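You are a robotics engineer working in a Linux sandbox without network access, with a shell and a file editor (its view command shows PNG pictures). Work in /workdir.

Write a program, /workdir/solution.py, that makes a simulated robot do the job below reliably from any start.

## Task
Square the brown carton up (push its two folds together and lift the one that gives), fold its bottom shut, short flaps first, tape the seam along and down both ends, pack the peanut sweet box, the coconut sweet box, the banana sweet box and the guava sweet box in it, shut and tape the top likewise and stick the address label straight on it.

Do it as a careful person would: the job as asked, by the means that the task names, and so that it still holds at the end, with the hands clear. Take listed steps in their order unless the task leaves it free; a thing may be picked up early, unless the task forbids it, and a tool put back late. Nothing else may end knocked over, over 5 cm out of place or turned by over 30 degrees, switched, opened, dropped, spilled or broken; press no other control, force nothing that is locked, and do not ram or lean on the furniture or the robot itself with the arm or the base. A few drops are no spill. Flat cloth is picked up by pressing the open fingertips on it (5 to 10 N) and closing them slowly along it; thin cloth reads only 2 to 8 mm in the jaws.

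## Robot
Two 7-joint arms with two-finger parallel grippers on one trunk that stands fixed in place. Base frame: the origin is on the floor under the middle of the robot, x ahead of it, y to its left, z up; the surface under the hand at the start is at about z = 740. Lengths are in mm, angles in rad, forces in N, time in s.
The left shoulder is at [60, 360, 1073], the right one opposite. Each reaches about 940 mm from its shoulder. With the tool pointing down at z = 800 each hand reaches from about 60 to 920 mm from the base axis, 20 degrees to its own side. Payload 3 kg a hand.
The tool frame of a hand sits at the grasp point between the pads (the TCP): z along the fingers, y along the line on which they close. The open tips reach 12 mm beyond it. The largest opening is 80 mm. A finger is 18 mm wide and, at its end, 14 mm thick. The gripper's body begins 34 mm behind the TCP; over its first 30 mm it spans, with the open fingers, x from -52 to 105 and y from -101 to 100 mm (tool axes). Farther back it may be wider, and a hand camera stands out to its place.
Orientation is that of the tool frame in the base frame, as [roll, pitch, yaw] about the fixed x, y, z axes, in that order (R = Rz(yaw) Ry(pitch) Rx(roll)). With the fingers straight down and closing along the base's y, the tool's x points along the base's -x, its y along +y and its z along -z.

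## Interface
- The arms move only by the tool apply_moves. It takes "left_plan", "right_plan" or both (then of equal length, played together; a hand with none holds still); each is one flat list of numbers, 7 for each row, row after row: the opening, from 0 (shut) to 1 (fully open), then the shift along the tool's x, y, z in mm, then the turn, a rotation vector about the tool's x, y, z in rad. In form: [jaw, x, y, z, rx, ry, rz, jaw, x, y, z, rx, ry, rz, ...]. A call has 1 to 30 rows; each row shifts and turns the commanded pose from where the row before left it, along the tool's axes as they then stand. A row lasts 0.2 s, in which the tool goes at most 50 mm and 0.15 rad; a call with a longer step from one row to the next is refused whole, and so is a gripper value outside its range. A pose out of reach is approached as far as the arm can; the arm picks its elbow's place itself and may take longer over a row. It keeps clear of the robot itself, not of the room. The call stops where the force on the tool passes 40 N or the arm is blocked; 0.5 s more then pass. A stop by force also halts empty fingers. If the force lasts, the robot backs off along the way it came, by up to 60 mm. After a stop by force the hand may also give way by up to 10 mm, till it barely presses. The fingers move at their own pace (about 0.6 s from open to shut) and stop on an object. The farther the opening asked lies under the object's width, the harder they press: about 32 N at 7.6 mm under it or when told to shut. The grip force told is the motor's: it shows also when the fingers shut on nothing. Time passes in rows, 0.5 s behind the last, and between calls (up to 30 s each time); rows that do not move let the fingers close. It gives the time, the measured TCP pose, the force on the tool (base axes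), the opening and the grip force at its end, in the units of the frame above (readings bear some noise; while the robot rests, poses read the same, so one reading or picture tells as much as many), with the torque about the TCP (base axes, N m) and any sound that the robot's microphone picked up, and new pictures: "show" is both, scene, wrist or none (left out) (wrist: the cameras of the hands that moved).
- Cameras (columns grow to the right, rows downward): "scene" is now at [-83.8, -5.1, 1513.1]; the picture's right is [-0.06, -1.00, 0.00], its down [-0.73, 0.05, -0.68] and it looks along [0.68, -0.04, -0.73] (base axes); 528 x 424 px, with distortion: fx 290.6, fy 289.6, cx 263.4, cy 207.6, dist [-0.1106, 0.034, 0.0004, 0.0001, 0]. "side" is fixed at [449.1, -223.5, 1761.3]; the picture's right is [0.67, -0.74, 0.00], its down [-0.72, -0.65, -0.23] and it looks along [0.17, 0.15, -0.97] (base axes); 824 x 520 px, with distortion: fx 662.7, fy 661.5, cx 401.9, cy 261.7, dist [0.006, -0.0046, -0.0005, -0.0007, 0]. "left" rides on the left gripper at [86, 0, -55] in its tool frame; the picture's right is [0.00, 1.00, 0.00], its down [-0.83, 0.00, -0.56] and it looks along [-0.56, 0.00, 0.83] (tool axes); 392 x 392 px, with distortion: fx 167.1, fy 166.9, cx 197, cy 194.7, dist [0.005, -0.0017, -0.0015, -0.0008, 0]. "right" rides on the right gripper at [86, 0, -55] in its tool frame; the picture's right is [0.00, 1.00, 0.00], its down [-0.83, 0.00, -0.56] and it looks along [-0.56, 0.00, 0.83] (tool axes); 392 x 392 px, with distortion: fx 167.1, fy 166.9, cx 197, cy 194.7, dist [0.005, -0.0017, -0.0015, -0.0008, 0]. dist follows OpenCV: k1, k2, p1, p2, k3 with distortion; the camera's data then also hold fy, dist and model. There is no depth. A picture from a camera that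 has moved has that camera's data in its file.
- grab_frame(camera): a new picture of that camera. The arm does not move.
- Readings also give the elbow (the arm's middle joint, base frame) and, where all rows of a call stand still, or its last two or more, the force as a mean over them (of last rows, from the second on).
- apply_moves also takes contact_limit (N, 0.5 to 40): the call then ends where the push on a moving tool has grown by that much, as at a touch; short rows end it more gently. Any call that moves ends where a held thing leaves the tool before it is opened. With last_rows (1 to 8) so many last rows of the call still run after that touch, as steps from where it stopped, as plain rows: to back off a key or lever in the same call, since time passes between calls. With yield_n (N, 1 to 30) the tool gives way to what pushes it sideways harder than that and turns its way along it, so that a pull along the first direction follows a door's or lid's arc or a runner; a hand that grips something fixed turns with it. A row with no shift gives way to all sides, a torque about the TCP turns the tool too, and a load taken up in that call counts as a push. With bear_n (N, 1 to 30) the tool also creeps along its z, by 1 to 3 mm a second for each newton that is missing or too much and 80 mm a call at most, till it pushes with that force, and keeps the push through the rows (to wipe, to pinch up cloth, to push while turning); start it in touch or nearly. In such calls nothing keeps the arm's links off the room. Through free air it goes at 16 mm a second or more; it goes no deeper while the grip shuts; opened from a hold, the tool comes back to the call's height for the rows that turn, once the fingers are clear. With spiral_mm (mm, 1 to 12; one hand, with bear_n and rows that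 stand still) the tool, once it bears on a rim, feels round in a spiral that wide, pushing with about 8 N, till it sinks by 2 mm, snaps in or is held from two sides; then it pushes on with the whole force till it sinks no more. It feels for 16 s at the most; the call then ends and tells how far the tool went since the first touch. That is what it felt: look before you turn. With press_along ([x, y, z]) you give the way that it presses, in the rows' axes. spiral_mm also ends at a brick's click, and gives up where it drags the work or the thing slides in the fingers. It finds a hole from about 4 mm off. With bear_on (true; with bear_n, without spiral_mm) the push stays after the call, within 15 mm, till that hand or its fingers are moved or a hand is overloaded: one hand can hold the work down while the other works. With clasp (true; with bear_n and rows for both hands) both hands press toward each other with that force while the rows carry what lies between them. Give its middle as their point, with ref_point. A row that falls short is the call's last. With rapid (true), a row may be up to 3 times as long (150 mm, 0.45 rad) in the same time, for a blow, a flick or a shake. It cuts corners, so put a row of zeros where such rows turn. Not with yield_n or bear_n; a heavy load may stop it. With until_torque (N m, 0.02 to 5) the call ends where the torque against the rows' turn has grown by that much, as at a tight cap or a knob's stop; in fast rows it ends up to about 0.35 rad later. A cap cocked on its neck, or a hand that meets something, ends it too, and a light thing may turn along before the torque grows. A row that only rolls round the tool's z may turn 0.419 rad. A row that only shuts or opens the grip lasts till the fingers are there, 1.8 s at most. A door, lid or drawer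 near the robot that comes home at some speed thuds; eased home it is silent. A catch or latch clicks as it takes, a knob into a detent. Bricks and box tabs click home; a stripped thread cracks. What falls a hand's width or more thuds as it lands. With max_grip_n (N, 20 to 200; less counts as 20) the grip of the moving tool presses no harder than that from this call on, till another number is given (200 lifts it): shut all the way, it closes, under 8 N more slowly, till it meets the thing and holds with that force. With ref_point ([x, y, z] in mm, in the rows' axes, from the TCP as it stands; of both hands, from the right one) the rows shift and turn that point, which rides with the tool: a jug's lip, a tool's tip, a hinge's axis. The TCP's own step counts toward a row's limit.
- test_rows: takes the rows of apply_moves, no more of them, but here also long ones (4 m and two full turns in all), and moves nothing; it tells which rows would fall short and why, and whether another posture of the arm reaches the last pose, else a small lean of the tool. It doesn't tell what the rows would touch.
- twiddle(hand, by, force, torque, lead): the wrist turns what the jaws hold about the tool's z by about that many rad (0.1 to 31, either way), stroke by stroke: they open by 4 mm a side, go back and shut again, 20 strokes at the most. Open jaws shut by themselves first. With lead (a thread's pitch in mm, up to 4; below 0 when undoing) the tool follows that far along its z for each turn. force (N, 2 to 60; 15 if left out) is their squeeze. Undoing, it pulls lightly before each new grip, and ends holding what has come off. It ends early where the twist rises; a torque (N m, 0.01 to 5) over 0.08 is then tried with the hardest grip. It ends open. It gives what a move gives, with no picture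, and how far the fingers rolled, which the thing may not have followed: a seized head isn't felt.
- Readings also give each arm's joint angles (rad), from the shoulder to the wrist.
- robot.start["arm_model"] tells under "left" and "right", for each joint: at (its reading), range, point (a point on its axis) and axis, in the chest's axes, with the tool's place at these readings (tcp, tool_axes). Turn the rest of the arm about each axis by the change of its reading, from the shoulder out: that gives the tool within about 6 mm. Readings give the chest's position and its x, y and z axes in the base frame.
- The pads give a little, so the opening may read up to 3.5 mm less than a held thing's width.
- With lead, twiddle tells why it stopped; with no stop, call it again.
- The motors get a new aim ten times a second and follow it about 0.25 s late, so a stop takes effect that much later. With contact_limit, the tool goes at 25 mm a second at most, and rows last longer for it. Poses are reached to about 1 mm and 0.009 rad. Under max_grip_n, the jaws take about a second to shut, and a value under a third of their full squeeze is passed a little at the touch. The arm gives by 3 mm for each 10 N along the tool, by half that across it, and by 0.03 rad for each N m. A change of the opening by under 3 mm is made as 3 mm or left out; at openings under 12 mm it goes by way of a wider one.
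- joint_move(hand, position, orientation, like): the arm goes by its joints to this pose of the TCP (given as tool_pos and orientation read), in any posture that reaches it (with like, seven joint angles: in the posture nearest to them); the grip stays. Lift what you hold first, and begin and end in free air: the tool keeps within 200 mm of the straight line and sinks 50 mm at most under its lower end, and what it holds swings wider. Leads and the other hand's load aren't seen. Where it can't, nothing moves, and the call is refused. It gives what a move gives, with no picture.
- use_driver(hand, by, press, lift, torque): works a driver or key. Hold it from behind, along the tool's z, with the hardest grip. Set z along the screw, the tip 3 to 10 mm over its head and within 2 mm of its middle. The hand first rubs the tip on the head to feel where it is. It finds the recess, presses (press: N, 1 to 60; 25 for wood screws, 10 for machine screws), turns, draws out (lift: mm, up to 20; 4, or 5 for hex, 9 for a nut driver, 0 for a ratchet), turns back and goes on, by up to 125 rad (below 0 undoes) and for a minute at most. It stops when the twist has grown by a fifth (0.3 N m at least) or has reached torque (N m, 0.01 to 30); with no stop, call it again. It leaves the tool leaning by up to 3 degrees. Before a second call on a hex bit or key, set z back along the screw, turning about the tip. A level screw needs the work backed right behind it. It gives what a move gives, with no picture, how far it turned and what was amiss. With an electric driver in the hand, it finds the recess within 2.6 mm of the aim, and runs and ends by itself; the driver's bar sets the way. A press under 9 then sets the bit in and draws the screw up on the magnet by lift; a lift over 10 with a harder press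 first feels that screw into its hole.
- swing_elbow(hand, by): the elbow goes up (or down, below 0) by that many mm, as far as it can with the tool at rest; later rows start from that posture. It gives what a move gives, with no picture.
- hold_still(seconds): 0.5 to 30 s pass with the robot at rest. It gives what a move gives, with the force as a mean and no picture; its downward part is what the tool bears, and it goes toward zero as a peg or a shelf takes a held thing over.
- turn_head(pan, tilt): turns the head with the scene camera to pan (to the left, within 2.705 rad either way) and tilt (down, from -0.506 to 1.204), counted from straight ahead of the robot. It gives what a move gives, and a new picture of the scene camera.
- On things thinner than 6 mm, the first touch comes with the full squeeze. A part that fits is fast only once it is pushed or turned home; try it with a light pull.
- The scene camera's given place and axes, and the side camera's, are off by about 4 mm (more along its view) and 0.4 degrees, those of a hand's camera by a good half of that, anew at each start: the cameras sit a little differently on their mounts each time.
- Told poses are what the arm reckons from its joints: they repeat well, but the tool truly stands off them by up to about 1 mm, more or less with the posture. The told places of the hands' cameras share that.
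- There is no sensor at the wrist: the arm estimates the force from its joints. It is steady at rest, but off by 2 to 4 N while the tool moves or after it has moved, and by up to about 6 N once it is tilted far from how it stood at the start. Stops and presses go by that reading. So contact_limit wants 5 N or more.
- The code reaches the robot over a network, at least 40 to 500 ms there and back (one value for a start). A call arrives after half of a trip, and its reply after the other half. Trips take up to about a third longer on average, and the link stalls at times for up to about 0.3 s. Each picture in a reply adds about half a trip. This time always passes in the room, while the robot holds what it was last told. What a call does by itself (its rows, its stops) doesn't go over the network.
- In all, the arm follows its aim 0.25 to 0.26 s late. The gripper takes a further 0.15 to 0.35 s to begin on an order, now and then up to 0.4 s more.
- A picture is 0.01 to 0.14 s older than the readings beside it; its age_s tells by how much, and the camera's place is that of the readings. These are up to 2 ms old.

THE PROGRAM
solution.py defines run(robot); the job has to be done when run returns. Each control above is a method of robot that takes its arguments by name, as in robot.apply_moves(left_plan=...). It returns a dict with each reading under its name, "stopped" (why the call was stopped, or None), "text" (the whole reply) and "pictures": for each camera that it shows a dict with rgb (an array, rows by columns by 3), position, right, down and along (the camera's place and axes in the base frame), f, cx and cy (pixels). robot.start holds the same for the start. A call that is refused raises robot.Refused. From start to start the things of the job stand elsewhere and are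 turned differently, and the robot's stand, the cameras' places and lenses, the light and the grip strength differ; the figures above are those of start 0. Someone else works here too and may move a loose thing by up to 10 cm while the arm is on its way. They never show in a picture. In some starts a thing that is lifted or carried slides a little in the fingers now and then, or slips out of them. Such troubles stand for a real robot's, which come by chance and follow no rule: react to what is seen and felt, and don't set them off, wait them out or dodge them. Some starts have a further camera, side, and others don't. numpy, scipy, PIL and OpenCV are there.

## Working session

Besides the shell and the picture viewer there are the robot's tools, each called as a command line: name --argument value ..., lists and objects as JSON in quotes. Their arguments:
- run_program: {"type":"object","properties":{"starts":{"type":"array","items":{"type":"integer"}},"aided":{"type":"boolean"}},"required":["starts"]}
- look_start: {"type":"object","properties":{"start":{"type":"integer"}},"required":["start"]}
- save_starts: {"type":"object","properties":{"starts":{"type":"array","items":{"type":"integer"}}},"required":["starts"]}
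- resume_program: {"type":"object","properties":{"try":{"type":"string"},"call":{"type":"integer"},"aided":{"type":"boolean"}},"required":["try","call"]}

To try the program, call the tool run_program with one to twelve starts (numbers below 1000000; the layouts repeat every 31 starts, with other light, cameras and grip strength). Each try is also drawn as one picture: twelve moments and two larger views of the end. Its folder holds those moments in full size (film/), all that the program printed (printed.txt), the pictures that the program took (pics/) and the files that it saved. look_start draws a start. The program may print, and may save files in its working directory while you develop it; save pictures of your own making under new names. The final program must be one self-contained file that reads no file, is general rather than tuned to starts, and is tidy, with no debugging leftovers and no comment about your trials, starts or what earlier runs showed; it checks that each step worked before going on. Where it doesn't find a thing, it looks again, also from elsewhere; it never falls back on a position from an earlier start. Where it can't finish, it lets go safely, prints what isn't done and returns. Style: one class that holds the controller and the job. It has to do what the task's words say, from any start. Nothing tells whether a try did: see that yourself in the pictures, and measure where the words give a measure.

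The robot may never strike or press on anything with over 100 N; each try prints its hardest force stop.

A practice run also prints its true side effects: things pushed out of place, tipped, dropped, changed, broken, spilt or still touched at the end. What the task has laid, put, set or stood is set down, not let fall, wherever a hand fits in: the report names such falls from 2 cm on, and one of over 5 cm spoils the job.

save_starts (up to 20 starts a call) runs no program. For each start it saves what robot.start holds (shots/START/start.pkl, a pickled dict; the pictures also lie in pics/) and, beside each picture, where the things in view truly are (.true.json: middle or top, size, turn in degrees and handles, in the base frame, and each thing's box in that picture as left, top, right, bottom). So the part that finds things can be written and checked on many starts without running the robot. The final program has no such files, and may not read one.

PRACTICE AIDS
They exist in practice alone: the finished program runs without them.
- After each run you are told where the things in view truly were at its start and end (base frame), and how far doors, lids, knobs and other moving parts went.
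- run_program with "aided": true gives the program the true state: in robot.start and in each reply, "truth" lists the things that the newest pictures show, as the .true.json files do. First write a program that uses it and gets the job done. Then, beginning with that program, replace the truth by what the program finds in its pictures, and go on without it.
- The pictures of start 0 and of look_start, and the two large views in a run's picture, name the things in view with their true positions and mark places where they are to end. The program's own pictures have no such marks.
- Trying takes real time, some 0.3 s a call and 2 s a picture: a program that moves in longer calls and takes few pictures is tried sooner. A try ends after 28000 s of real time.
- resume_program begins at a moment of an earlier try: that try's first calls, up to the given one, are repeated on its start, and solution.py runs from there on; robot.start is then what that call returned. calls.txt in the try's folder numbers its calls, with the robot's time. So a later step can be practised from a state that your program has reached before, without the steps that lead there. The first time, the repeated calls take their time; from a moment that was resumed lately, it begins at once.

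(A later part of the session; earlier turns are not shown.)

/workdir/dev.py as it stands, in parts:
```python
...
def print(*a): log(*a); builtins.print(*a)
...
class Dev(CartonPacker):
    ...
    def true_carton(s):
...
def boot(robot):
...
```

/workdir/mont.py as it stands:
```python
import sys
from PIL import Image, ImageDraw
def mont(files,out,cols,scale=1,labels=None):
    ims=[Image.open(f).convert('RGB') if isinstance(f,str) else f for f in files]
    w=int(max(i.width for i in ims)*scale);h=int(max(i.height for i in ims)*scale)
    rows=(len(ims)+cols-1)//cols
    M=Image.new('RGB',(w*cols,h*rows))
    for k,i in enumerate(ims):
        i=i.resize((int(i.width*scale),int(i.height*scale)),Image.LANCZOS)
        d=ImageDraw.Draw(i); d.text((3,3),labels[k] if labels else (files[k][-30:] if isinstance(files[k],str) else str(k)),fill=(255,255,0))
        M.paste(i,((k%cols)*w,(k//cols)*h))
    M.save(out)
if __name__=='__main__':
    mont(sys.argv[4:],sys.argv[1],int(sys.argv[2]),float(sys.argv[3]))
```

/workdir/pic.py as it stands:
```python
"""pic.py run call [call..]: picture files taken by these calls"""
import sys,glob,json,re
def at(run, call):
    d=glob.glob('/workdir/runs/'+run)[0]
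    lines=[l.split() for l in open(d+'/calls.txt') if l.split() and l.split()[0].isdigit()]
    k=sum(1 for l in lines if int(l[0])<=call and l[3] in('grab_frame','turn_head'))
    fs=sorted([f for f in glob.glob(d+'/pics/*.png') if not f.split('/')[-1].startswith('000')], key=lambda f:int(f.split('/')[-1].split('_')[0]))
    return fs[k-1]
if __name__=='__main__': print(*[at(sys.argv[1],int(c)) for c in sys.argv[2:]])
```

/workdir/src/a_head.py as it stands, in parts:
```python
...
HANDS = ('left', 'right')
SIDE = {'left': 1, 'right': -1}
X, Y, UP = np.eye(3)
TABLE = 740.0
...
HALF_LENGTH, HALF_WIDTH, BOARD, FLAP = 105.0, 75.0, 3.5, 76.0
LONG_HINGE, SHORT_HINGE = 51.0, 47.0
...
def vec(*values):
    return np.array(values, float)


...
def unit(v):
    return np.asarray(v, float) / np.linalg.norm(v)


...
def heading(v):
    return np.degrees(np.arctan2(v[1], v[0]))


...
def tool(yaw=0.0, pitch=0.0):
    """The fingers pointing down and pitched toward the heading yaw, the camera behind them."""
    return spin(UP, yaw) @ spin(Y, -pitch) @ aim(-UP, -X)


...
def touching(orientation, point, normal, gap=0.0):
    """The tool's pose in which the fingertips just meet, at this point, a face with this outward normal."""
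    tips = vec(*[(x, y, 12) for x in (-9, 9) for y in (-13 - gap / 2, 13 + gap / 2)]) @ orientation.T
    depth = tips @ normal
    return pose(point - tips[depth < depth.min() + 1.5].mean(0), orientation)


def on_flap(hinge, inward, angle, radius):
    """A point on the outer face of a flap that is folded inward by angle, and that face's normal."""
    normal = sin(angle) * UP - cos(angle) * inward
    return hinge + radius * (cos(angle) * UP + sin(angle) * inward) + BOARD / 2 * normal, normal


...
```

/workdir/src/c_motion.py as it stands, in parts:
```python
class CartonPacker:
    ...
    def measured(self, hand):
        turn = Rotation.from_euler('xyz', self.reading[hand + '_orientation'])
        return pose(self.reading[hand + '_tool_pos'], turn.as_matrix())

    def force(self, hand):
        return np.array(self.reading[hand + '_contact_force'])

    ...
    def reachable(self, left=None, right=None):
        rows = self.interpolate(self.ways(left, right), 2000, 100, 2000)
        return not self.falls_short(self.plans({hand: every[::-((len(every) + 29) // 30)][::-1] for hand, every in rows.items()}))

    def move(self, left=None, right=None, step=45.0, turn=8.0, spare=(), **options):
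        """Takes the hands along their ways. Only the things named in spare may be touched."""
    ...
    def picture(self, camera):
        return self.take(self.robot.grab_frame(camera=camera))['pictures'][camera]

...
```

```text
truly, parts that move: brown carton left wall turns from 90 (shut) to 0 (open) degrees: 2 at the start, 2 to 135 on the way, 89.7 at the end; brown carton front top flap turns from 90 (shut) to 0 (open) degrees: 0 at the start, -76.8 to 90.3 on the way, 90.3 at the end; brown carton left top flap turns from 90 (shut) to 0 (open) degrees: 0 at the start, 0 to 103.9 on the way, 89.9 at the end; brown carton back wall turns from 90 (shut) to 0 (open) degrees: 178 at the start, 45 to 178 on the way, 90.3 at the end; brown carton back top flap turns from 90 (shut) to 0 (open) degrees: 0 at the start, -77.9 to 90.3 on the way, 90.2 at the end; brown carton left bottom flap turns from 90 (shut) to 0 (open) degrees: 0 at the start, 0 to 107.3 on the way, 89.7 at the end; brown carton front bottom flap turns from 90 (shut) to 0 (open) degrees: 0 at the start, -77.5 to 90.3 on the way, 90 at the end; brown carton back bottom flap turns from 90 (shut) to 0 (open) degrees: 0 at the start, -80.4 to 90.3 on the way, 90 at the end
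The carton is packed, taped and labelled.

start 337: the program ran to its end; ended at 1074 s after 825 calls; force stops 0; side effects: none; picture: runs/115_start337/film.png
truly, at the start (base frame, mm): brown carton middle [710.0, -268.0, 742.0], turned -64.0 degrees; peanut sweet box middle [545.0, 35.0, 759.0], turned 92.0 degrees; brown carton inside top [670.0, -287.0, 818.0], turned -64.0 degrees; coconut sweet box middle [653.0, 146.0, 757.0], turned 175.0 degrees; banana sweet box middle [684.0, -66.0, 755.0], turned 116.0 degrees; guava sweet box middle [698.0, 55.0, 758.0], turned 149.0 degrees; address label middle [869.0, -38.0, 815.0], turned -90.0 degrees; brown carton front bottom flap middle [630.0, -307.0, 742.0], turned to 0.0 degrees (shut 90.0, open 0.0); brown carton left bottom flap middle [621.0, -278.0, 748.0], turned to 0.0 degrees (shut 90.0, open 0.0); brown carton back bottom flap middle [696.0, -442.0, 751.0], turned to 0.0 degrees (shut 90.0, open 0.0); brown carton left wall middle [697.0, -241.0, 748.0], turned to 2.0 degrees (shut 90.0, open 0.0); brown carton back wall middle [776.0, -403.0, 751.0], turned to 178.0 degrees (shut 90.0, open 0.0); brown carton left top flap middle [773.0, -204.0, 748.0], turned to 0.0 degrees (shut 90.0, open 0.0); brown carton front top flap middle [790.0, -229.0, 742.0], turned to 0.0 degrees (shut 90.0, open 0.0); brown carton back top flap middle [856.0, -364.0, 751.0], turned to 0.0 degrees (shut 90.0, open 0.0); red tape gun middle [761.0, -646.0, 769.0], turned 13.0 degrees
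truly, at the end (base frame, mm): brown carton middle [606.0, -85.0, 792.0], turned 0.0 degrees; peanut sweet box middle [667.0, -164.0, 766.0], turned 180.0 degrees; brown carton inside top [606.0, -162.0, 748.0], turned 0.0 degrees; coconut sweet box middle [560.0, -169.0, 764.0], turned 0.0 degrees; banana sweet box middle [659.0, -161.0, 800.0], turned -180.0 degrees; guava sweet box middle [557.0, -163.0, 799.0], turned 0.0 degrees; address label middle [597.0, -123.0, 845.0], turned -89.0 degrees; brown carton back top flap middle [606.0, -200.0, 843.0], turned to 90.2 degrees (shut 90.0, open 0.0); brown carton back wall middle [606.0, -239.0, 792.0], turned to 90.2 degrees (shut 90.0, open 0.0); brown carton left top flap middle [537.0, -161.0, 839.0], turned to 89.9 degrees (shut 90.0, open 0.0)
truly, parts that move: brown carton front bottom flap turns from 90 (shut) to 0 (open) degrees: 0 at the start, -75.8 to 90.3 on the way, 90 at the end; brown carton left bottom flap turns from 90 (shut) to 0 (open) degrees: 0 at the start, 0 to 103.1 on the way, 89.7 at the end; brown carton back bottom flap turns from 90 (shut) to 0 (open) degrees: 0 at the start, -75.6 to 90.3 on the way, 90 at the end; brown carton left wall turns from 90 (shut) to 0 (open) degrees: 2 at the start, 2 to 134.9 on the way, 89.8 at the end; brown carton back wall turns from 90 (shut) to 0 (open) degrees: 178 at the start, 45.1 to 178 on the way, 90.2 at the end; brown carton left top flap turns from 90 (shut) to 0 (open) degrees: 0 at the start, 0 to 103.3 on the way, 89.9 at the end; brown carton front top flap turns from 90 (shut) to 0 (open) degrees: 0 at the start, -75.3 to 90.3 on the way, 90.3 at the end; brown carton back top flap turns from 90 (shut) to 0 (open) degrees: 0 at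 the start, -77 to 90.3 on the way, 90.2 at the end
The carton is packed, taped and labelled.

start 338: the program ran to its end; ended at 1186 s after 910 calls; force stops 0; side effects: none; picture: runs/115_start338/film.png
truly, at the start (base frame, mm): brown carton middle [700.0, -55.0, 742.0], turned -90.0 degrees; peanut sweet box middle [581.0, 97.0, 759.0], turned 94.0 degrees; brown carton inside top [655.0, -55.0, 818.0], turned -90.0 degrees; coconut sweet box middle [579.0, 263.0, 757.0], turned 178.0 degrees; banana sweet box middle [742.0, 343.0, 755.0], turned -61.0 degrees; guava sweet box middle [583.0, 342.0, 758.0], turned 164.0 degrees; address label middle [813.0, 210.0, 815.0], turned -90.0 degrees; brown carton back wall middle [700.0, -205.0, 751.0], turned to 178.0 degrees (shut 90.0, open 0.0); brown carton back bottom flap middle [611.0, -205.0, 751.0], turned to 0.0 degrees (shut 90.0, open 0.0); brown carton back top flap middle [789.0, -205.0, 751.0], turned to 0.0 degrees (shut 90.0, open 0.0); brown carton front bottom flap middle [611.0, -55.0, 742.0], turned to 0.0 degrees (shut 90.0, open 0.0); brown carton left wall middle [700.0, -25.0, 748.0], turned to 2.0 degrees (shut 90.0, open 0.0); brown carton left bottom flap middle [615.0, -25.0, 748.0], turned to 0.0 degrees (shut 90.0, open 0.0); brown carton front top flap middle [789.0, -55.0, 742.0], turned to 0.0 degrees (shut 90.0, open 0.0); brown carton left top flap middle [785.0, -25.0, 748.0], turned to 0.0 degrees (shut 90.0, open 0.0); red tape gun middle [714.0, -466.0, 769.0], turned 10.0 degrees
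truly, at the end (base frame, mm): brown carton middle [617.0, -52.0, 792.0], turned 0.0 degrees; peanut sweet box middle [678.0, -128.0, 766.0], turned -179.0 degrees; brown carton inside top [618.0, -129.0, 748.0], turned 0.0 degrees; coconut sweet box middle [567.0, -133.0, 764.0], turned -178.0 degrees; banana sweet box middle [674.0, -125.0, 800.0], turned -1.0 degrees; guava sweet box middle [569.0, -128.0, 799.0], turned 0.0 degrees; address label middle [609.0, -89.0, 845.0], turned -89.0 degrees; red tape gun middle [718.0, -471.0, 769.0], turned 9.0 degrees
truly, parts that move: brown carton back wall turns from 90 (shut) to 0 (open) degrees: 178 at the start, 45 to 178 on the way, 90.1 at the end; brown carton back bottom flap turns from 90 (shut) to 0 (open) degrees: 0 at the start, -75.3 to 90.3 on the way, 90 at the end; brown carton back top flap turns from 90 (shut) to 0 (open) degrees: 0 at the start, -77.1 to 90.3 on the way, 90.3 at the end; brown carton front bottom flap turns from 90 (shut) to 0 (open) degrees: 0 at the start, -74.6 to 90.3 on the way, 90 at the end; brown carton left wall turns from 90 (shut) to 0 (open) degrees: 2 at the start, 2 to 135 on the way, 89.9 at the end; brown carton left bottom flap turns from 90 (shut) to 0 (open) degrees: 0 at the start, 0 to 104.4 on the way, 89.7 at the end; brown carton front top flap turns from 90 (shut) to 0 (open) degrees: 0 at the start, -75.8 to 90.3 on the way, 90.3 at the end; brown carton left top flap turns from 90 (shut) to 0 (open) degrees: 0 at the start, 0 to 102.5 on the way, 89.9 at the end
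The carton is packed, taped and labelled.

start 339: the program ran to its end; ended at 1067 s after 810 calls; force stops 0; side effects: peanut sweet box was let fall 2 cm into its place; coconut sweet box was let fall 3 cm into its place; picture: runs/115_start339/film.png
truly, at the start (base frame, mm): brown carton middle [722.0, -128.0, 742.0], turned -97.0 degrees; peanut sweet box middle [707.0, 198.0, 759.0], turned -20.0 degrees; brown carton inside top [677.0, -123.0, 818.0], turned -97.0 degrees; coconut sweet box middle [628.0, 317.0, 757.0], turned 163.0 degrees; banana sweet box middle [682.0, 67.0, 755.0], turned -69.0 degrees; guava sweet box middle [856.0, 315.0, 758.0], turned 123.0 degrees; address label middle [911.0, 96.0, 815.0], turned -116.0 degrees; brown carton back bottom flap middle [616.0, -267.0, 751.0], turned to 0.0 degrees (shut 90.0, open 0.0); brown carton back wall middle [704.0, -277.0, 751.0], turned to 178.0 degrees (shut 90.0, open 0.0); brown carton front bottom flap middle [633.0, -118.0, 742.0], turned to 0.0 degrees (shut 90.0, open 0.0); brown carton left bottom flap middle [641.0, -88.0, 748.0], turned to 0.0 degrees (shut 90.0, open 0.0); brown carton left wall middle [725.0, -98.0, 748.0], turned to 2.0 degrees (shut 90.0, open 0.0); brown carton back top flap middle [792.0, -288.0, 751.0], turned to 0.0 degrees (shut 90.0, open 0.0); brown carton front top flap middle [810.0, -139.0, 742.0], turned to 0.0 degrees (shut 90.0, open 0.0); brown carton left top flap middle [810.0, -109.0, 748.0], turned to 0.0 degrees (shut 90.0, open 0.0)
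truly, at the end (base frame, mm): brown carton middle [625.0, -55.0, 792.0], turned 0.0 degrees; peanut sweet box middle [682.0, -137.0, 766.0], turned -1.0 degrees; brown carton inside top [625.0, -132.0, 748.0], turned 0.0 degrees; coconut sweet box middle [576.0, -140.0, 764.0], turned 0.0 degrees; banana sweet box middle [683.0, -132.0, 800.0], turned 0.0 degrees; guava sweet box middle [578.0, -133.0, 799.0], turned 0.0 degrees; address label middle [619.0, -94.0, 845.0], turned -90.0 degrees
truly, parts that move: brown carton back bottom flap turns from 90 (shut) to 0 (open) degrees: 0 at the start, -77.1 to 90.3 on the way, 90 at the end; brown carton back wall turns from 90 (shut) to 0 (open) degrees: 178 at the start, 45 to 178 on the way, 90.2 at the end; brown carton front bottom flap turns from 90 (shut) to 0 (open) degrees: 0 at the start, -75.6 to 90.3 on the way, 90 at the end; brown carton left bottom flap turns from 90 (shut) to 0 (open) degrees: 0 at the start, 0 to 105.9 on the way, 89.7 at the end; brown carton left wall turns from 90 (shut) to 0 (open) degrees: 2 at the start, 2 to 135 on the way, 89.8 at the end; brown carton back top flap turns from 90 (shut) to 0 (open) degrees: 0 at the start, -76.5 to 90.3 on the way, 90.2 at the end; brown carton front top flap turns from 90 (shut) to 0 (open) degrees: 0 at the start, -76.3 to 90.3 on the way, 90.3 at the end; brown carton left top flap turns from 90 (shut) to 0 (open) degrees: 0 at the start, 0 to 101.7 on the way, 89.9 at the end
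The carton is packed, taped and labelled.

start 340: the program ran to its end; ended at 1220 s after 883 calls; force stops 1, the hardest at 48 N; side effects: none; picture: runs/115_start340/film.png
truly, at the start (base frame, mm): brown carton middle [544.0, -276.0, 742.0], turned -59.0 degrees; peanut sweet box middle [582.0, -19.0, 759.0], turned 9.0 degrees; brown carton inside top [506.0, -299.0, 818.0], turned -59.0 degrees; coconut sweet box middle [535.0, 253.0, 757.0], turned 151.0 degrees; banana sweet box middle [571.0, 78.0, 755.0], turned 63.0 degrees; guava sweet box middle [674.0, 186.0, 758.0], turned 50.0 degrees; address label middle [696.0, 29.0, 815.0], turned -122.0 degrees; brown carton left bottom flap middle [456.0, -294.0, 748.0], turned to 0.0 degrees (shut 90.0, open 0.0); brown carton left wall middle [529.0, -250.0, 748.0], turned to 2.0 degrees (shut 90.0, open 0.0); brown carton front bottom flap middle [469.0, -322.0, 742.0], turned to 0.0 degrees (shut 90.0, open 0.0); label feeder middle [725.0, 11.0, 777.0], turned -122.0 degrees; brown carton left top flap middle [601.0, -206.0, 748.0], turned to 0.0 degrees (shut 90.0, open 0.0); brown carton front top flap middle [620.0, -229.0, 742.0], turned to 0.0 degrees (shut 90.0, open 0.0); brown carton back bottom flap middle [547.0, -450.0, 751.0], turned to 0.0 degrees (shut 90.0, open 0.0); brown carton back wall middle [622.0, -404.0, 751.0], turned to 178.0 degrees (shut 90.0, open 0.0); brown carton back top flap middle [698.0, -357.0, 751.0], turned to 0.0 degrees (shut 90.0, open 0.0)
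truly, at the end (base frame, mm): brown carton middle [549.0, -127.0, 792.0], turned 0.0 degrees; peanut sweet box middle [610.0, -208.0, 766.0], turned 178.0 degrees; brown carton inside top [549.0, -204.0, 748.0], turned 0.0 degrees; coconut sweet box middle [498.0, -213.0, 764.0], turned 1.0 degrees; banana sweet box middle [605.0, -204.0, 800.0], turned 0.0 degrees; guava sweet box middle [501.0, -206.0, 799.0], turned 0.0 degrees; address label middle [539.0, -164.0, 845.0], turned -90.0 degrees; red tape gun middle [605.0, -632.0, 769.0], turned 7.0 degrees; brown carton back top flap middle [550.0, -243.0, 843.0], turned to 90.3 degrees (shut 90.0, open 0.0); brown carton back wall middle [550.0, -281.0, 792.0], turned to 90.2 degrees (shut 90.0, open 0.0); brown carton left top flap middle [481.0, -204.0, 839.0], turned to 89.9 degrees (shut 90.0, open 0.0); brown carton left wall middle [442.0, -204.0, 792.0], turned to 89.8 degrees (shut 90.0, open 0.0); brown carton right top flap middle [618.0, -204.0, 839.0], turned to 89.9 degrees (shut 90.0, open 0.0); brown carton front top flap middle [549.0, -166.0, 843.0], turned to 90.3 degrees (shut 90.0, open 0.0); brown carton back bottom flap middle [550.0, -243.0, 742.0], turned to 90.0 degrees (shut 90.0, open 0.0); brown carton left bottom flap middle [481.0, -204.0, 745.0], turned to 89.7 degrees (shut 90.0, open 0.0)
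truly, parts that move: brown carton left bottom flap turns from 90 (shut) to 0 (open) degrees: 0 at the start, 0 to 103.5 on the way, 89.7 at the end; brown carton left wall turns from 90 (shut) to 0 (open) degrees: 2 at the start, 2 to 135 on the way, 89.8 at the end; brown carton front bottom flap turns from 90 (shut) to 0 (open) degrees: 0 at the start, -75.6 to 90.3 on the way, 90 at the end; brown carton left top flap turns from 90 (shut) to 0 (open) degrees: 0 at the start, 0 to 103 on the way, 89.9 at the end; brown carton front top flap turns from 90 (shut) to 0 (open) degrees: 0 at the start, -75.9 to 90.3 on the way, 90.3 at the end; brown carton back bottom flap turns from 90 (shut) to 0 (open) degrees: 0 at the start, -76.3 to 90.3 on the way, 90 at the end; brown carton back wall turns from 90 (shut) to 0 (open) degrees: 178 at the start, 45 to 178 on the way, 90.2 at the end; brown carton back top flap turns from 90 (shut) to 0 (open) degrees: 0 at the start, -76.3 to 90.3 on the way, 90.3 at the end
The carton is packed, taped and labelled.

start 341: the program ran to its end; ended at 1361 s after 997 calls; force stops 0; side effects: none; picture: runs/115_start341/film.png
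truly, at the start (base frame, mm): brown carton middle [637.0, -204.0, 742.0], turned -86.0 degrees; peanut sweet box middle [723.0, 244.0, 759.0], turned -174.0 degrees; brown carton inside top [592.0, -207.0, 818.0], turned -86.0 degrees; coconut sweet box middle [566.0, 120.0, 757.0], turned 22.0 degrees; banana sweet box middle [637.0, -10.0, 755.0], turned 176.0 degrees; guava sweet box middle [772.0, -51.0, 758.0], turned 178.0 degrees; address label middle [759.0, 62.0, 815.0], turned -97.0 degrees; brown carton back wall middle [647.0, -353.0, 751.0], turned to 178.0 degrees (shut 90.0, open 0.0); brown carton back bottom flap middle [559.0, -360.0, 751.0], turned to 0.0 degrees (shut 90.0, open 0.0); brown carton back top flap middle [736.0, -347.0, 751.0], turned to 0.0 degrees (shut 90.0, open 0.0); brown carton front bottom flap middle [548.0, -210.0, 742.0], turned to 0.0 degrees (shut 90.0, open 0.0); brown carton left wall middle [635.0, -174.0, 748.0], turned to 2.0 degrees (shut 90.0, open 0.0); brown carton left bottom flap middle [550.0, -180.0, 748.0], turned to 0.0 degrees (shut 90.0, open 0.0); brown carton front top flap middle [725.0, -197.0, 742.0], turned to 0.0 degrees (shut 90.0, open 0.0); brown carton left top flap middle [719.0, -168.0, 748.0], turned to 0.0 degrees (shut 90.0, open 0.0); label feeder middle [792.0, 58.0, 777.0], turned -97.0 degrees
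truly, at the end (base frame, mm): brown carton middle [574.0, -95.0, 792.0], turned 1.0 degrees; peanut sweet box middle [637.0, -173.0, 766.0], turned 0.0 degrees; brown carton inside top [575.0, -172.0, 748.0], turned 1.0 degrees; coconut sweet box middle [528.0, -181.0, 764.0], turned -179.0 degrees; banana sweet box middle [631.0, -167.0, 800.0], turned -179.0 degrees; guava sweet box middle [527.0, -170.0, 799.0], turned 0.0 degrees; address label middle [568.0, -130.0, 845.0], turned -89.0 degrees; brown carton back top flap middle [576.0, -211.0, 843.0], turned to 90.2 degrees (shut 90.0, open 0.0); brown carton back wall middle [577.0, -249.0, 792.0], turned to 90.2 degrees (shut 90.0, open 0.0); brown carton left top flap middle [507.0, -173.0, 839.0], turned to 89.9 degrees (shut 90.0, open 0.0); brown carton left wall middle [469.0, -174.0, 792.0], turned to 89.8 degrees (shut 90.0, open 0.0)
truly, parts that move: brown carton back wall turns from 90 (shut) to 0 (open) degrees: 178 at the start, 45 to 178 on the way, 90.2 at the end; brown carton back bottom flap turns from 90 (shut) to 0 (open) degrees: 0 at the start, -77.4 to 90.1 on the way, 90 at the end; brown carton back top flap turns from 90 (shut) to 0 (open) degrees: 0 at the start, -76.6 to 90.3 on the way, 90.2 at the end; brown carton front bottom flap turns from 90 (shut) to 0 (open) degrees: 0 at the start, -75.6 to 90.2 on the way, 90 at the end; brown carton left wall turns from 90 (shut) to 0 (open) degrees: 2 at the start, 2 to 135 on the way, 89.8 at the end; brown carton left bottom flap turns from 90 (shut) to 0 (open) degrees: 0 at the start, 0 to 106.3 on the way, 89.7 at the end; brown carton front top flap turns from 90 (shut) to 0 (open) degrees: 0 at the start, -71.4 to 90.3 on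 the way, 90.3 at the end; brown carton left top flap turns from 90 (shut) to 0 (open) degrees: 0 at the start, 0 to 103.1 on the way, 89.9 at the end
The carton is packed, taped and labelled.

start 345: the program ran to its end; ended at 1332 s after 833 calls; force stops 1, the hardest at 40 N; side effects: none; picture: runs/115_start345/film.png
truly, at the start (base frame, mm): brown carton middle [657.0, -71.0, 742.0], turned -94.0 degrees; peanut sweet box middle [536.0, 143.0, 759.0], turned 34.0 degrees; brown carton inside top [613.0, -68.0, 818.0], turned -94.0 degrees; coconut sweet box middle [554.0, 292.0, 757.0], turned -70.0 degrees; banana sweet box middle [714.0, 113.0, 755.0], turned 81.0 degrees; guava sweet box middle [832.0, 276.0, 758.0], turned -102.0 degrees; address label middle [830.0, 110.0, 815.0], turned -82.0 degrees; brown carton back wall middle [648.0, -221.0, 751.0], turned to 178.0 degrees (shut 90.0, open 0.0); brown carton back top flap middle [737.0, -226.0, 751.0], turned to 0.0 degrees (shut 90.0, open 0.0); brown carton back bottom flap middle [559.0, -215.0, 751.0], turned to 0.0 degrees (shut 90.0, open 0.0); brown carton left wall middle [659.0, -41.0, 748.0], turned to 2.0 degrees (shut 90.0, open 0.0); brown carton front top flap middle [746.0, -77.0, 742.0], turned to 0.0 degrees (shut 90.0, open 0.0); brown carton front bottom flap middle [569.0, -66.0, 742.0], turned to 0.0 degrees (shut 90.0, open 0.0); red tape gun middle [775.0, -458.0, 769.0], turned 26.0 degrees; brown carton left top flap middle [744.0, -46.0, 748.0], turned to 0.0 degrees (shut 90.0, open 0.0); brown carton left bottom flap middle [575.0, -36.0, 748.0], turned to 0.0 degrees (shut 90.0, open 0.0)
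truly, at the end (base frame, mm): brown carton middle [564.0, -116.0, 792.0], turned 0.0 degrees; peanut sweet box middle [622.0, -197.0, 766.0], turned -1.0 degrees; brown carton inside top [565.0, -192.0, 748.0], turned 0.0 degrees; coconut sweet box middle [514.0, -195.0, 764.0], turned -178.0 degrees; banana sweet box middle [620.0, -192.0, 800.0], turned 0.0 degrees; guava sweet box middle [515.0, -192.0, 799.0], turned -180.0 degrees; address label middle [554.0, -156.0, 845.0], turned -90.0 degrees; brown carton back top flap middle [565.0, -231.0, 843.0], turned to 90.2 degrees (shut 90.0, open 0.0); brown carton back wall middle [566.0, -269.0, 792.0], turned to 90.2 degrees (shut 90.0, open 0.0); brown carton left top flap middle [496.0, -193.0, 839.0], turned to 89.9 degrees (shut 90.0, open 0.0); brown carton left wall middle [458.0, -194.0, 792.0], turned to 89.8 degrees (shut 90.0, open 0.0); brown carton right top flap middle [633.0, -192.0, 839.0], turned to 89.9 degrees (shut 90.0, open 0.0); brown carton front top flap middle [564.0, -154.0, 843.0], turned to 90.3 degrees (shut 90.0, open 0.0)
truly, parts that move: brown carton back wall turns from 90 (shut) to 0 (open) degrees: 178 at the start, 45.5 to 178 on the way, 90.2 at the end; brown carton back top flap turns from 90 (shut) to 0 (open) degrees: 0 at the start, -76.6 to 90.3 on the way, 90.2 at the end; brown carton back bottom flap turns from 90 (shut) to 0 (open) degrees: 0 at the start, -76.3 to 90.3 on the way, 90 at the end; brown carton left wall turns from 90 (shut) to 0 (open) degrees: 2 at the start, 2 to 134.5 on the way, 89.8 at the end; brown carton front top flap turns from 90 (shut) to 0 (open) degrees: 0 at the start, -76.1 to 90.3 on the way, 90.3 at the end; brown carton front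 bottom flap turns from 90 (shut) to 0 (open) degrees: 0 at the start, -74.9 to 90.3 on the way, 90 at the end; brown carton left top flap turns from 90 (shut) to 0 (open) degrees: 0 at the start, 0 to 103.9 on the way, 89.9 at the end; brown carton left bottom flap turns from 90 (shut) to 0 (open) degrees: 0 at the start, 0 to 103.8 on the way, 89.7 at the end
The carton is packed, taped and labelled.
```

```bash
cd /workdir; head -3 runs/115_start334/calls.txt | cut -c1-200; awk '$1>=235' runs/115_start334/calls.txt | grep -v test_rows | cut -c1-140 | head -70; for s in 334 335 340 345; do echo $s; grep -i -E "force|stop" runs/115_start$s/calls.txt | cut -c1-200; done
```

```text
1 0.2 s test_rows
2 3.3 s apply_moves
3 4.7 s turn_head
236 343.5 s apply_moves
238 344.7 s apply_moves
240 350.1 s apply_moves
242 351.5 s apply_moves
245 355.0 s apply_moves
247 358.6 s apply_moves
248 358.8 s grab_frame
249 359.2 s grab_frame
252 363.4 s apply_moves
255 368.3 s apply_moves
257 370.5 s apply_moves
259 372.8 s apply_moves
261 378.0 s apply_moves
263 382.6 s apply_moves
265 384.4 s apply_moves
267 386.4 s apply_moves
269 387.8 s apply_moves
272 390.9 s apply_moves
273 392.9 s joint_move
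275 396.3 s apply_moves
276 396.6 s grab_frame
277 397.0 s grab_frame
279 400.4 s apply_moves
281 405.4 s apply_moves
282 409.2 s hold_still
284 412.2 s apply_moves
286 414.4 s apply_moves
287 414.6 s grab_frame
288 415.1 s grab_frame
290 417.9 s apply_moves
292 422.1 s apply_moves
294 423.4 s apply_moves
297 428.8 s apply_moves
299 431.8 s apply_moves
301 433.4 s apply_moves
303 434.6 s apply_moves
305 437.5 s apply_moves
307 439.2 s apply_moves
309 440.4 s apply_moves
312 444.5 s apply_moves
315 450.6 s apply_moves
317 454.0 s apply_moves
318 454.2 s grab_frame
319 454.6 s grab_frame
321 458.2 s apply_moves
323 464.0 s apply_moves
325 465.2 s apply_moves
328 470.4 s apply_moves
330 473.1 s apply_moves
332 474.7 s apply_moves
334 475.9 s apply_moves
336 478.7 s apply_moves
338 480.3 s apply_moves
340 481.5 s apply_moves
343 485.6 s apply_moves
346 492.2 s apply_moves
348 495.7 s apply_moves
349 495.9 s grab_frame
350 496.3 s grab_frame
352 499.9 s apply_moves
355 502.2 s apply_moves
357 503.9 s apply_moves
359 505.0 s apply_moves
361 507.8 s apply_moves
363 509.4 s apply_moves
365 510.6 s apply_moves
368 514.4 s apply_moves
371 518.5 s apply_moves
374 520.3 s apply_moves
376 523.7 s apply_moves
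334
335
340
345
```

View /workdir/runs/115_start334/film.png

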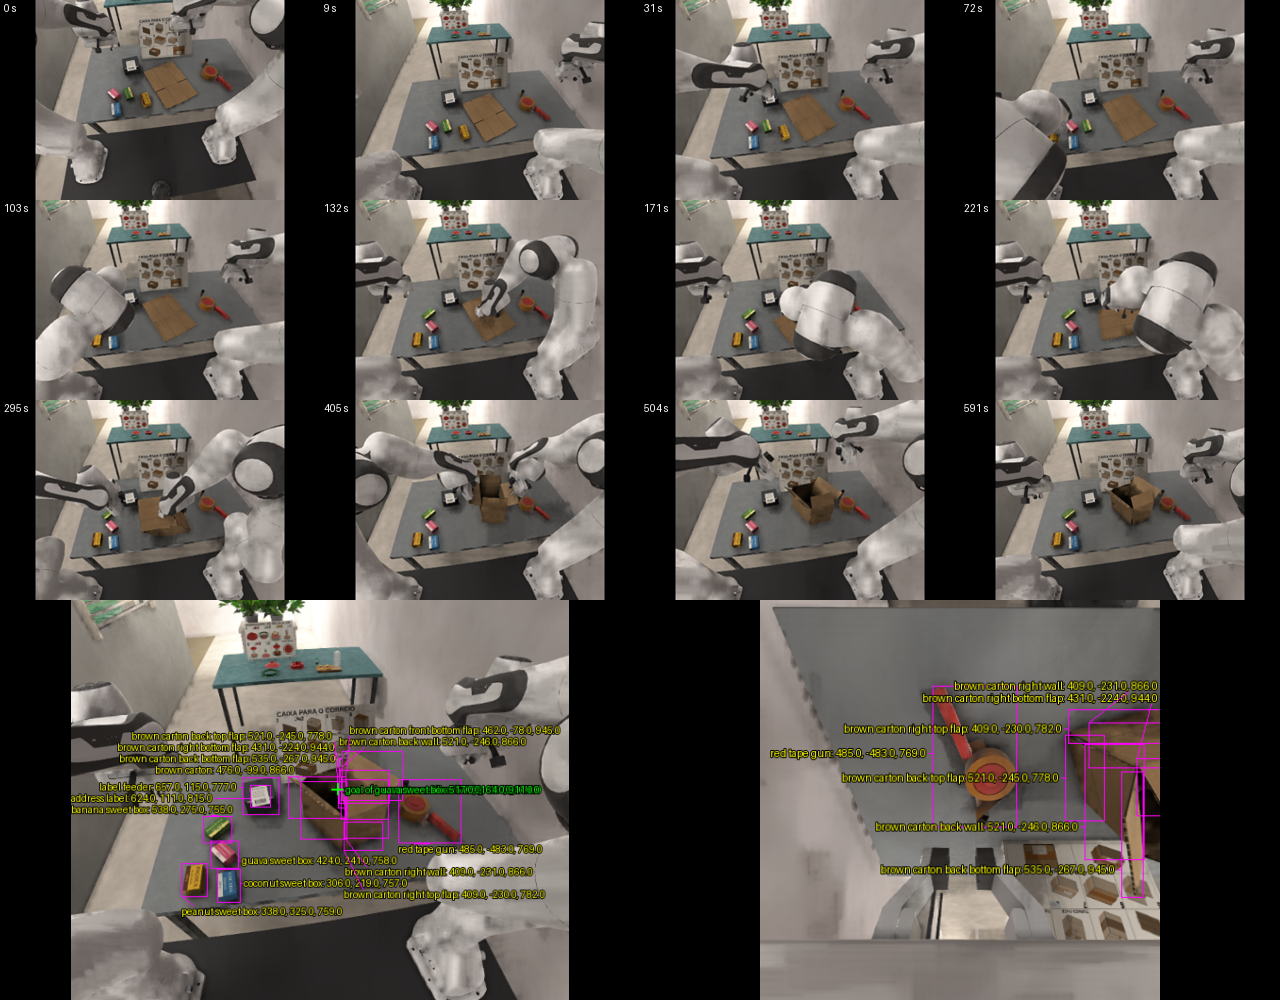

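```bash
cd /workdir; python3 mont.py v/m.png 4 1 $(python3 pic.py 115_start334 248 249 276 277 287 288 318 319 349 350 ); ls runs/115_start334/film; grep -h "^spots" runs/*_start{24,86,117,148,210}/out.txt; ls -d runs/*_start{24,55,86,117,148,179,210} 2>/dev/null
```

```text
00_0s.png
01_9s.png
02_31s.png
03_72s.png
04_103s.png
05_132s.png
06_171s.png
07_221s.png
08_295s.png
09_405s.png
10_504s.png
11_591s.png
spots [ 440. -120.] (np.int64(520), -165) 23.187203330524103 5.5 ['peanut', 'banana']
spots [ 440. -120.] (np.int64(505), -180) 24.023734672823615 21.40262418382015 ['peanut', 'banana']
spots [ 440. -120.] [ 505. -180.] edge 256.0 ['peanut', 'banana']
spots [ 440. -120.] [ 505. -180.] edge 252.0 ['peanut', 'banana']
spots [ 440. -120.] [ 505. -195.] edge 240.0 ['peanut', 'banana']
runs/079_start24
runs/084_start24
runs/085_start24
runs/091_start86
runs/093_start86
runs/104_start117
runs/109_start148grep: runs/*_start210/out.txt: No such file or directory
```

View /workdir/v/m.png

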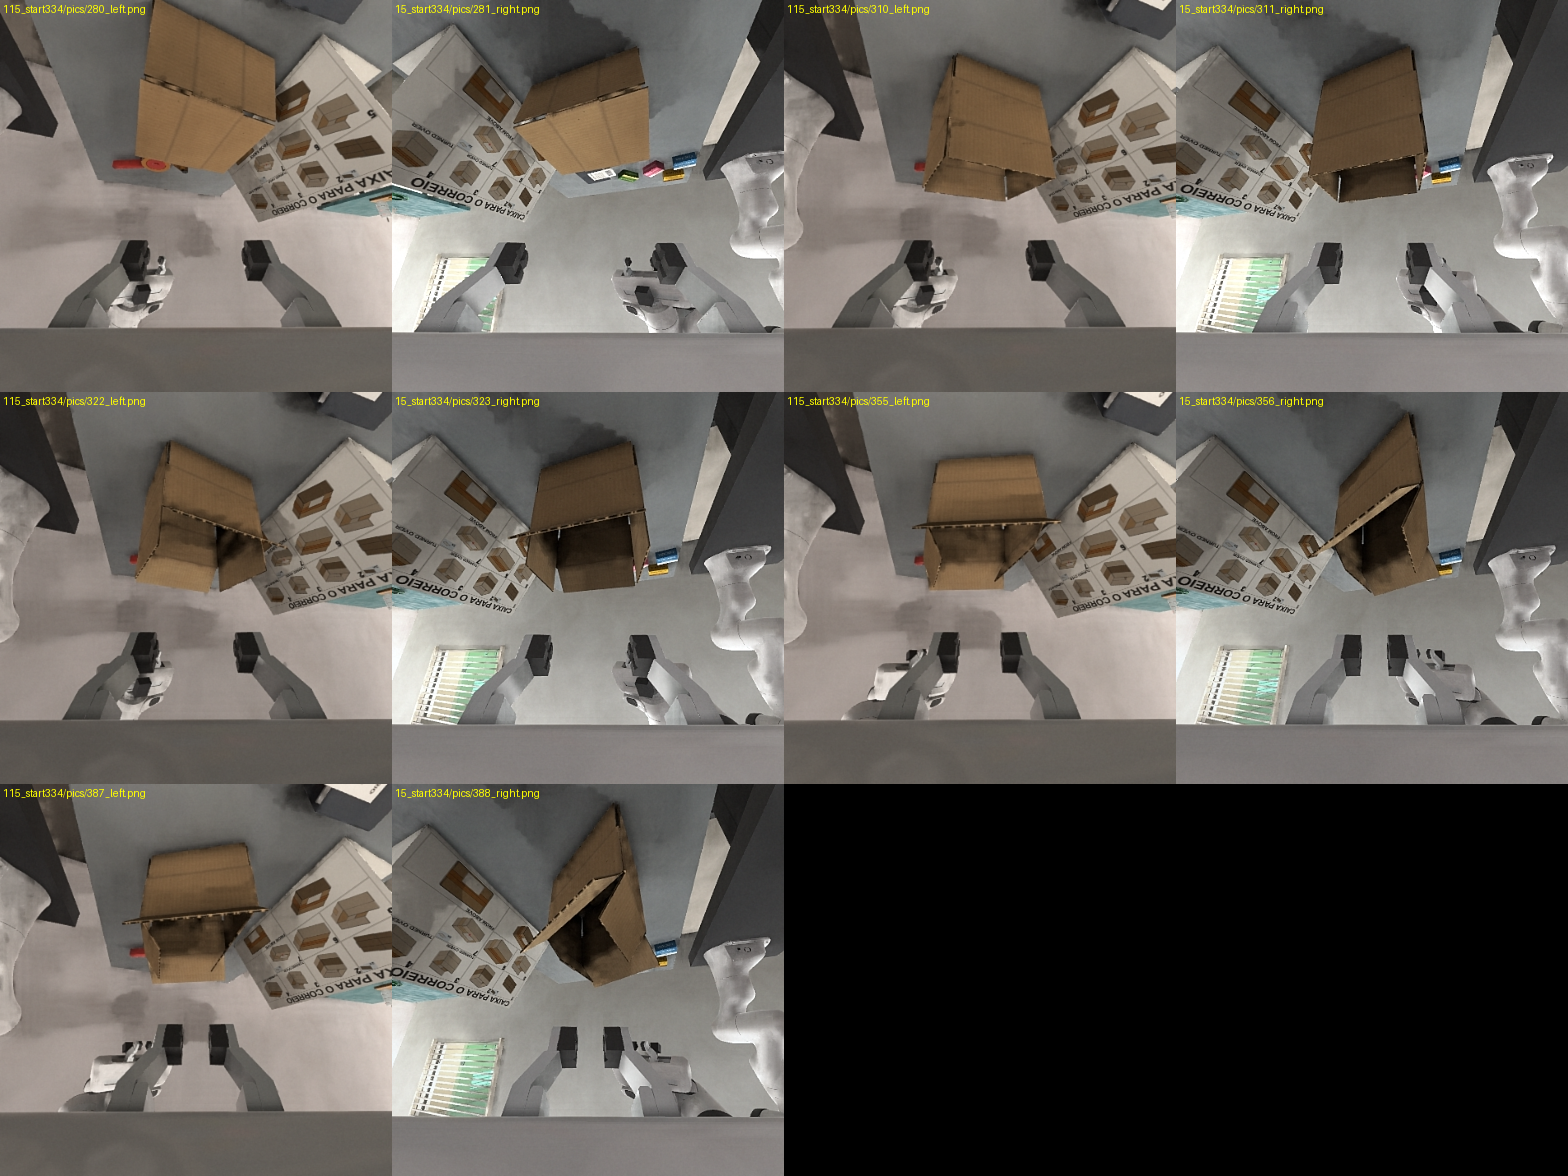

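```bash
cd /workdir; cat > exp/short.py <<'EOF'

def run(robot):
    s = boot(robot); s.robot.n = 294; s.edge = 250; s.jaw = {h: 0.0 for h in HANDS}
    L, R = s.measured('left'), s.measured('right')
    s.along = unit((R[:3, 3] - L[:3, 3]) * (1, 1, 0)); s.centre = vec(505, -180, TABLE + 127)
    outward, across = {'left': -s.along, 'right': s.along}, np.cross(UP, s.along)
    def push(hand, angle, back=0, apart=0):
        hinge = s.centre + (HALF_LENGTH + BOARD / 2) * outward[hand] + SHORT_HINGE * UP
        point, normal = on_flap(hinge, -outward[hand], angle, np.interp(angle, [0, 55, 85], [62, 55, 42]))
        point += np.interp(angle, [30, 75], [0, apart]) * SIDE[hand] * across
        lean = 30 if hand == 'left' else np.interp(angle, [0, 20, 80], [2, 8, 15])
        return touching(tool(heading(-outward[hand]), lean), point + back * normal, normal)
    s.centre += (L[:3, 3] - push('left', 0, 6)[:3, 3]) * (1, 1, 0)
    print('believed', s.centre, heading(s.along))
    def note(tag):
        s.truth = {}
        for c in ('scene', 'left', 'right'): s.picture(c)
        K, th, fl = s.true_carton(); print(tag, None if K is None else (K[:3, 3], round(heading(K[:3, 0]), 1), round(K[2, 2], 3)), round(th, 1), fl, s.force('left'), s.force('right'))
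    note('start')
    apart = next((a for a in (0, 8, 16) if s.reachable(**{h: [push(h, angle, 0, a) for angle in range(0, 106, 15)] for h in HANDS})), 24); print('apart', apart)
    for a in range(0, 106, 15):
        try: s.move(**{h: push(h, a, 0, apart) for h in HANDS}, step=6)
        except Trouble as e: print(str(e)[:80]); break
        finally: note(a)
EOF
./mk exp/short.py
```

```text
(no output)
```

resume_program --try "115_start334" --call 294 --aided true

```text
start 334: the program ran to its end; ended at 447 s after 44 calls; force stops 2, the hardest at 47 N; side effects: parcel left bottom is still touched; parcel front bottom is still touched; parcel right bottom is still touched; picture: runs/116_start334/film.png
truly, at the start (base frame, mm): peanut sweet box middle [352.0, 32.0, 759.0], turned -167.0 degrees; brown carton inside top [426.0, -219.0, 818.0], turned 20.0 degrees; coconut sweet box middle [306.0, 219.0, 757.0], turned -173.0 degrees; banana sweet box middle [416.0, 143.0, 755.0], turned 15.0 degrees; guava sweet box middle [424.0, 241.0, 758.0], turned -140.0 degrees; address label middle [624.0, 111.0, 815.0], turned -83.0 degrees; label feeder middle [657.0, 115.0, 777.0], turned -83.0 degrees; brown carton back bottom flap middle [582.0, -209.0, 751.0], turned to 0.0 degrees (shut 90.0, open 0.0); brown carton back wall middle [551.0, -125.0, 751.0], turned to 178.0 degrees (shut 90.0, open 0.0); leaflet middle [851.0, -180.0, 873.0], turned -90.0 degrees; brown carton front bottom flap middle [441.0, -260.0, 742.0], turned to 0.0 degrees (shut 90.0, open 0.0); brown carton left bottom flap middle [411.0, -267.0, 748.0], turned to 0.0 degrees (shut 90.0, open 0.0); red tape gun middle [485.0, -483.0, 769.0], turned 24.0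 degrees; brown carton right top flap middle [550.0, -35.0, 744.0], turned to -0.0 degrees (shut 90.0, open 0.0); brown carton back top flap middle [521.0, -42.0, 751.0], turned to 0.0 degrees (shut 90.0, open 0.0); brown carton left wall middle [382.0, -187.0, 748.0], turned to 2.0 degrees (shut 90.0, open 0.0)
truly, at the end (base frame, mm): brown carton middle [542.0, -113.0, 866.0], turned -139.0 degrees; peanut sweet box middle [338.0, 325.0, 759.0], turned -179.0 degrees; brown carton inside top [592.0, -171.0, 911.0], turned -139.0 degrees; coconut sweet box middle [306.0, 219.0, 757.0], turned -173.0 degrees; banana sweet box middle [538.0, 275.0, 755.0], turned -45.0 degrees; guava sweet box middle [424.0, 241.0, 758.0], turned -140.0 degrees; address label middle [624.0, 111.0, 815.0], turned -83.0 degrees; brown carton left bottom flap middle [584.0, -110.0, 950.0], turned to 13.0 degrees (shut 90.0, open 0.0); brown carton right bottom flap middle [432.0, -251.0, 951.0], turned to 4.1 degrees (shut 90.0, open 0.0); brown carton right wall middle [430.0, -250.0, 866.0], turned to 23.6 degrees (shut 90.0, open 0.0); brown carton left wall middle [592.0, -114.0, 866.0], turned to 23.6 degrees (shut 90.0, open 0.0); brown carton back wall middle [480.0, -251.0, 866.0], turned to 156.4 degrees (shut 90.0, open 0.0); brown carton back bottom flap middle [497.0, -271.0, 945.0], turned to -42.8 degrees (shut 90.0, open 0.0); brown carton front bottom flap middle [517.0, -84.0, 921.0], turned to -84.2 degrees (shut 90.0, open 0.0); brown carton right top flap middle [430.0, -250.0, 782.0], turned to 0.0 degrees (shut 90.0, open 0.0); brown carton left top flap middle [592.0, -114.0, 782.0], turned to -0.0 degrees (shut 90.0, open 0.0)
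truly, parts that move: brown carton back bottom flap turns from 90 (shut) to 0 (open) degrees: 0 at the start, -77.1 to 0.6 on the way, -42.8 at the end; brown carton back wall turns from 90 (shut) to 0 (open) degrees: 178 at the start, 45 to 178 on the way, 156.4 at the end; brown carton front bottom flap turns from 90 (shut) to 0 (open) degrees: 0 at the start, -84.2 to 0.8 on the way, -84.2 at the end; brown carton left bottom flap turns from 90 (shut) to 0 (open) degrees: 0 at the start, 0 to 19.7 on the way, 13 at the end; brown carton right top flap turns from 90 (shut) to 0 (open) degrees: -0 at the start, -0 to -0 on the way, 0 at the end; brown carton back top flap turns from 90 (shut) to 0 (open) degrees: 0 at the start, -0.2 to 0.1 on the way, -0.2 at the end; brown carton left wall turns from 90 (shut) to 0 (open) degrees: 2 at the start, 2 to 135 on the way, 23.6 at the end; brown carton front top flap turns from 90 (shut) to 0 (open) degrees: 0 at the start, 0 to 4.3 on the way, 1 at the end
believed [ 507.3 -175.2  867. ] -5.552342886266447
start (array([ 512.7, -176.8,  866.3]), np.float64(176.4), np.float64(-1.0)) 82.9 kB=-43 fB=-42 ft=1 lB=1 lt=-0 rB=-0 rt=0 [-0.4  2.   2.2] [ 1.1 -0.5 -0.5]
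apart 0
0 (array([ 507.7, -176.5,  866.2]), np.float64(176.6), np.float64(-1.0)) 82.9 kB=-43 fB=-42 lB=1 lt=-0 rB=1 rt=0 [-0.7  1.8  2.8] [1.  0.1 0.7]
15 (array([ 506.5, -186. ,  866.2]), np.float64(-162.2), np.float64(-1.0)) 65.4 kB=-43 fB=-42 lB=6 lt=-0 rB=6 rt=0 [-4.7  0.9  1.5] [3.8 0.4 0.9]
30 (array([ 506.4, -184.8,  866.2]), np.float64(-146.6), np.float64(-1.0)) 49.4 kB=-43 fB=-42 lB=4 lt=-0 rB=5 rt=0 [-2.9  0.8  1.8] [ 1.9 -1.4  3.1]
45 (array([ 505.7, -183.8,  866.2]), np.float64(-143.8), np.float64(-1.0)) 39.0 kB=-43 fB=-42 lB=5 lt=-0 rB=5 rt=0 [-1.5  0.8  3.2] [ 1.4 -1.1  3.2]
60 (array([ 508.7, -182. ,  866.2]), np.float64(-142.0), np.float64(-1.0)) 29.2 kB=-42 fB=-47 lB=4 lt=-0 rB=4 rt=0 [-4.2 -0.2  6.7] [ 2.6 -1.   7. ]
75 (array([ 510.3, -183. ,  866.2]), np.float64(-142.0), np.float64(-1.0)) 26.4 kB=-42 fB=-51 lB=11 lt=-0 rB=8 rt=0 [-6.6 -0.5 17.2] [ 6.9  2.6 23.2]
90 (array([ 508.5, -184.1,  866. ]), np.float64(-142.2), np.float64(-1.0)) 23.0 kB=-43 fB=-77 lB=20 lt=-0 rB=12 rt=0 [-4.  -0.9 12. ] [ 2.2  0.2 31.5]
stopped in row 2 (right hand): the force on the tool passed its limit at 47 N (t
105 (array([ 511. , -182. ,  866.2]), np.float64(-139.1), np.float64(-1.0)) 23.6 kB=-43 fB=-84 lB=13 lt=-0 rB=4 rt=0 [-1.2  2.1  7.9] [3.2 1.7 7.1]
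```

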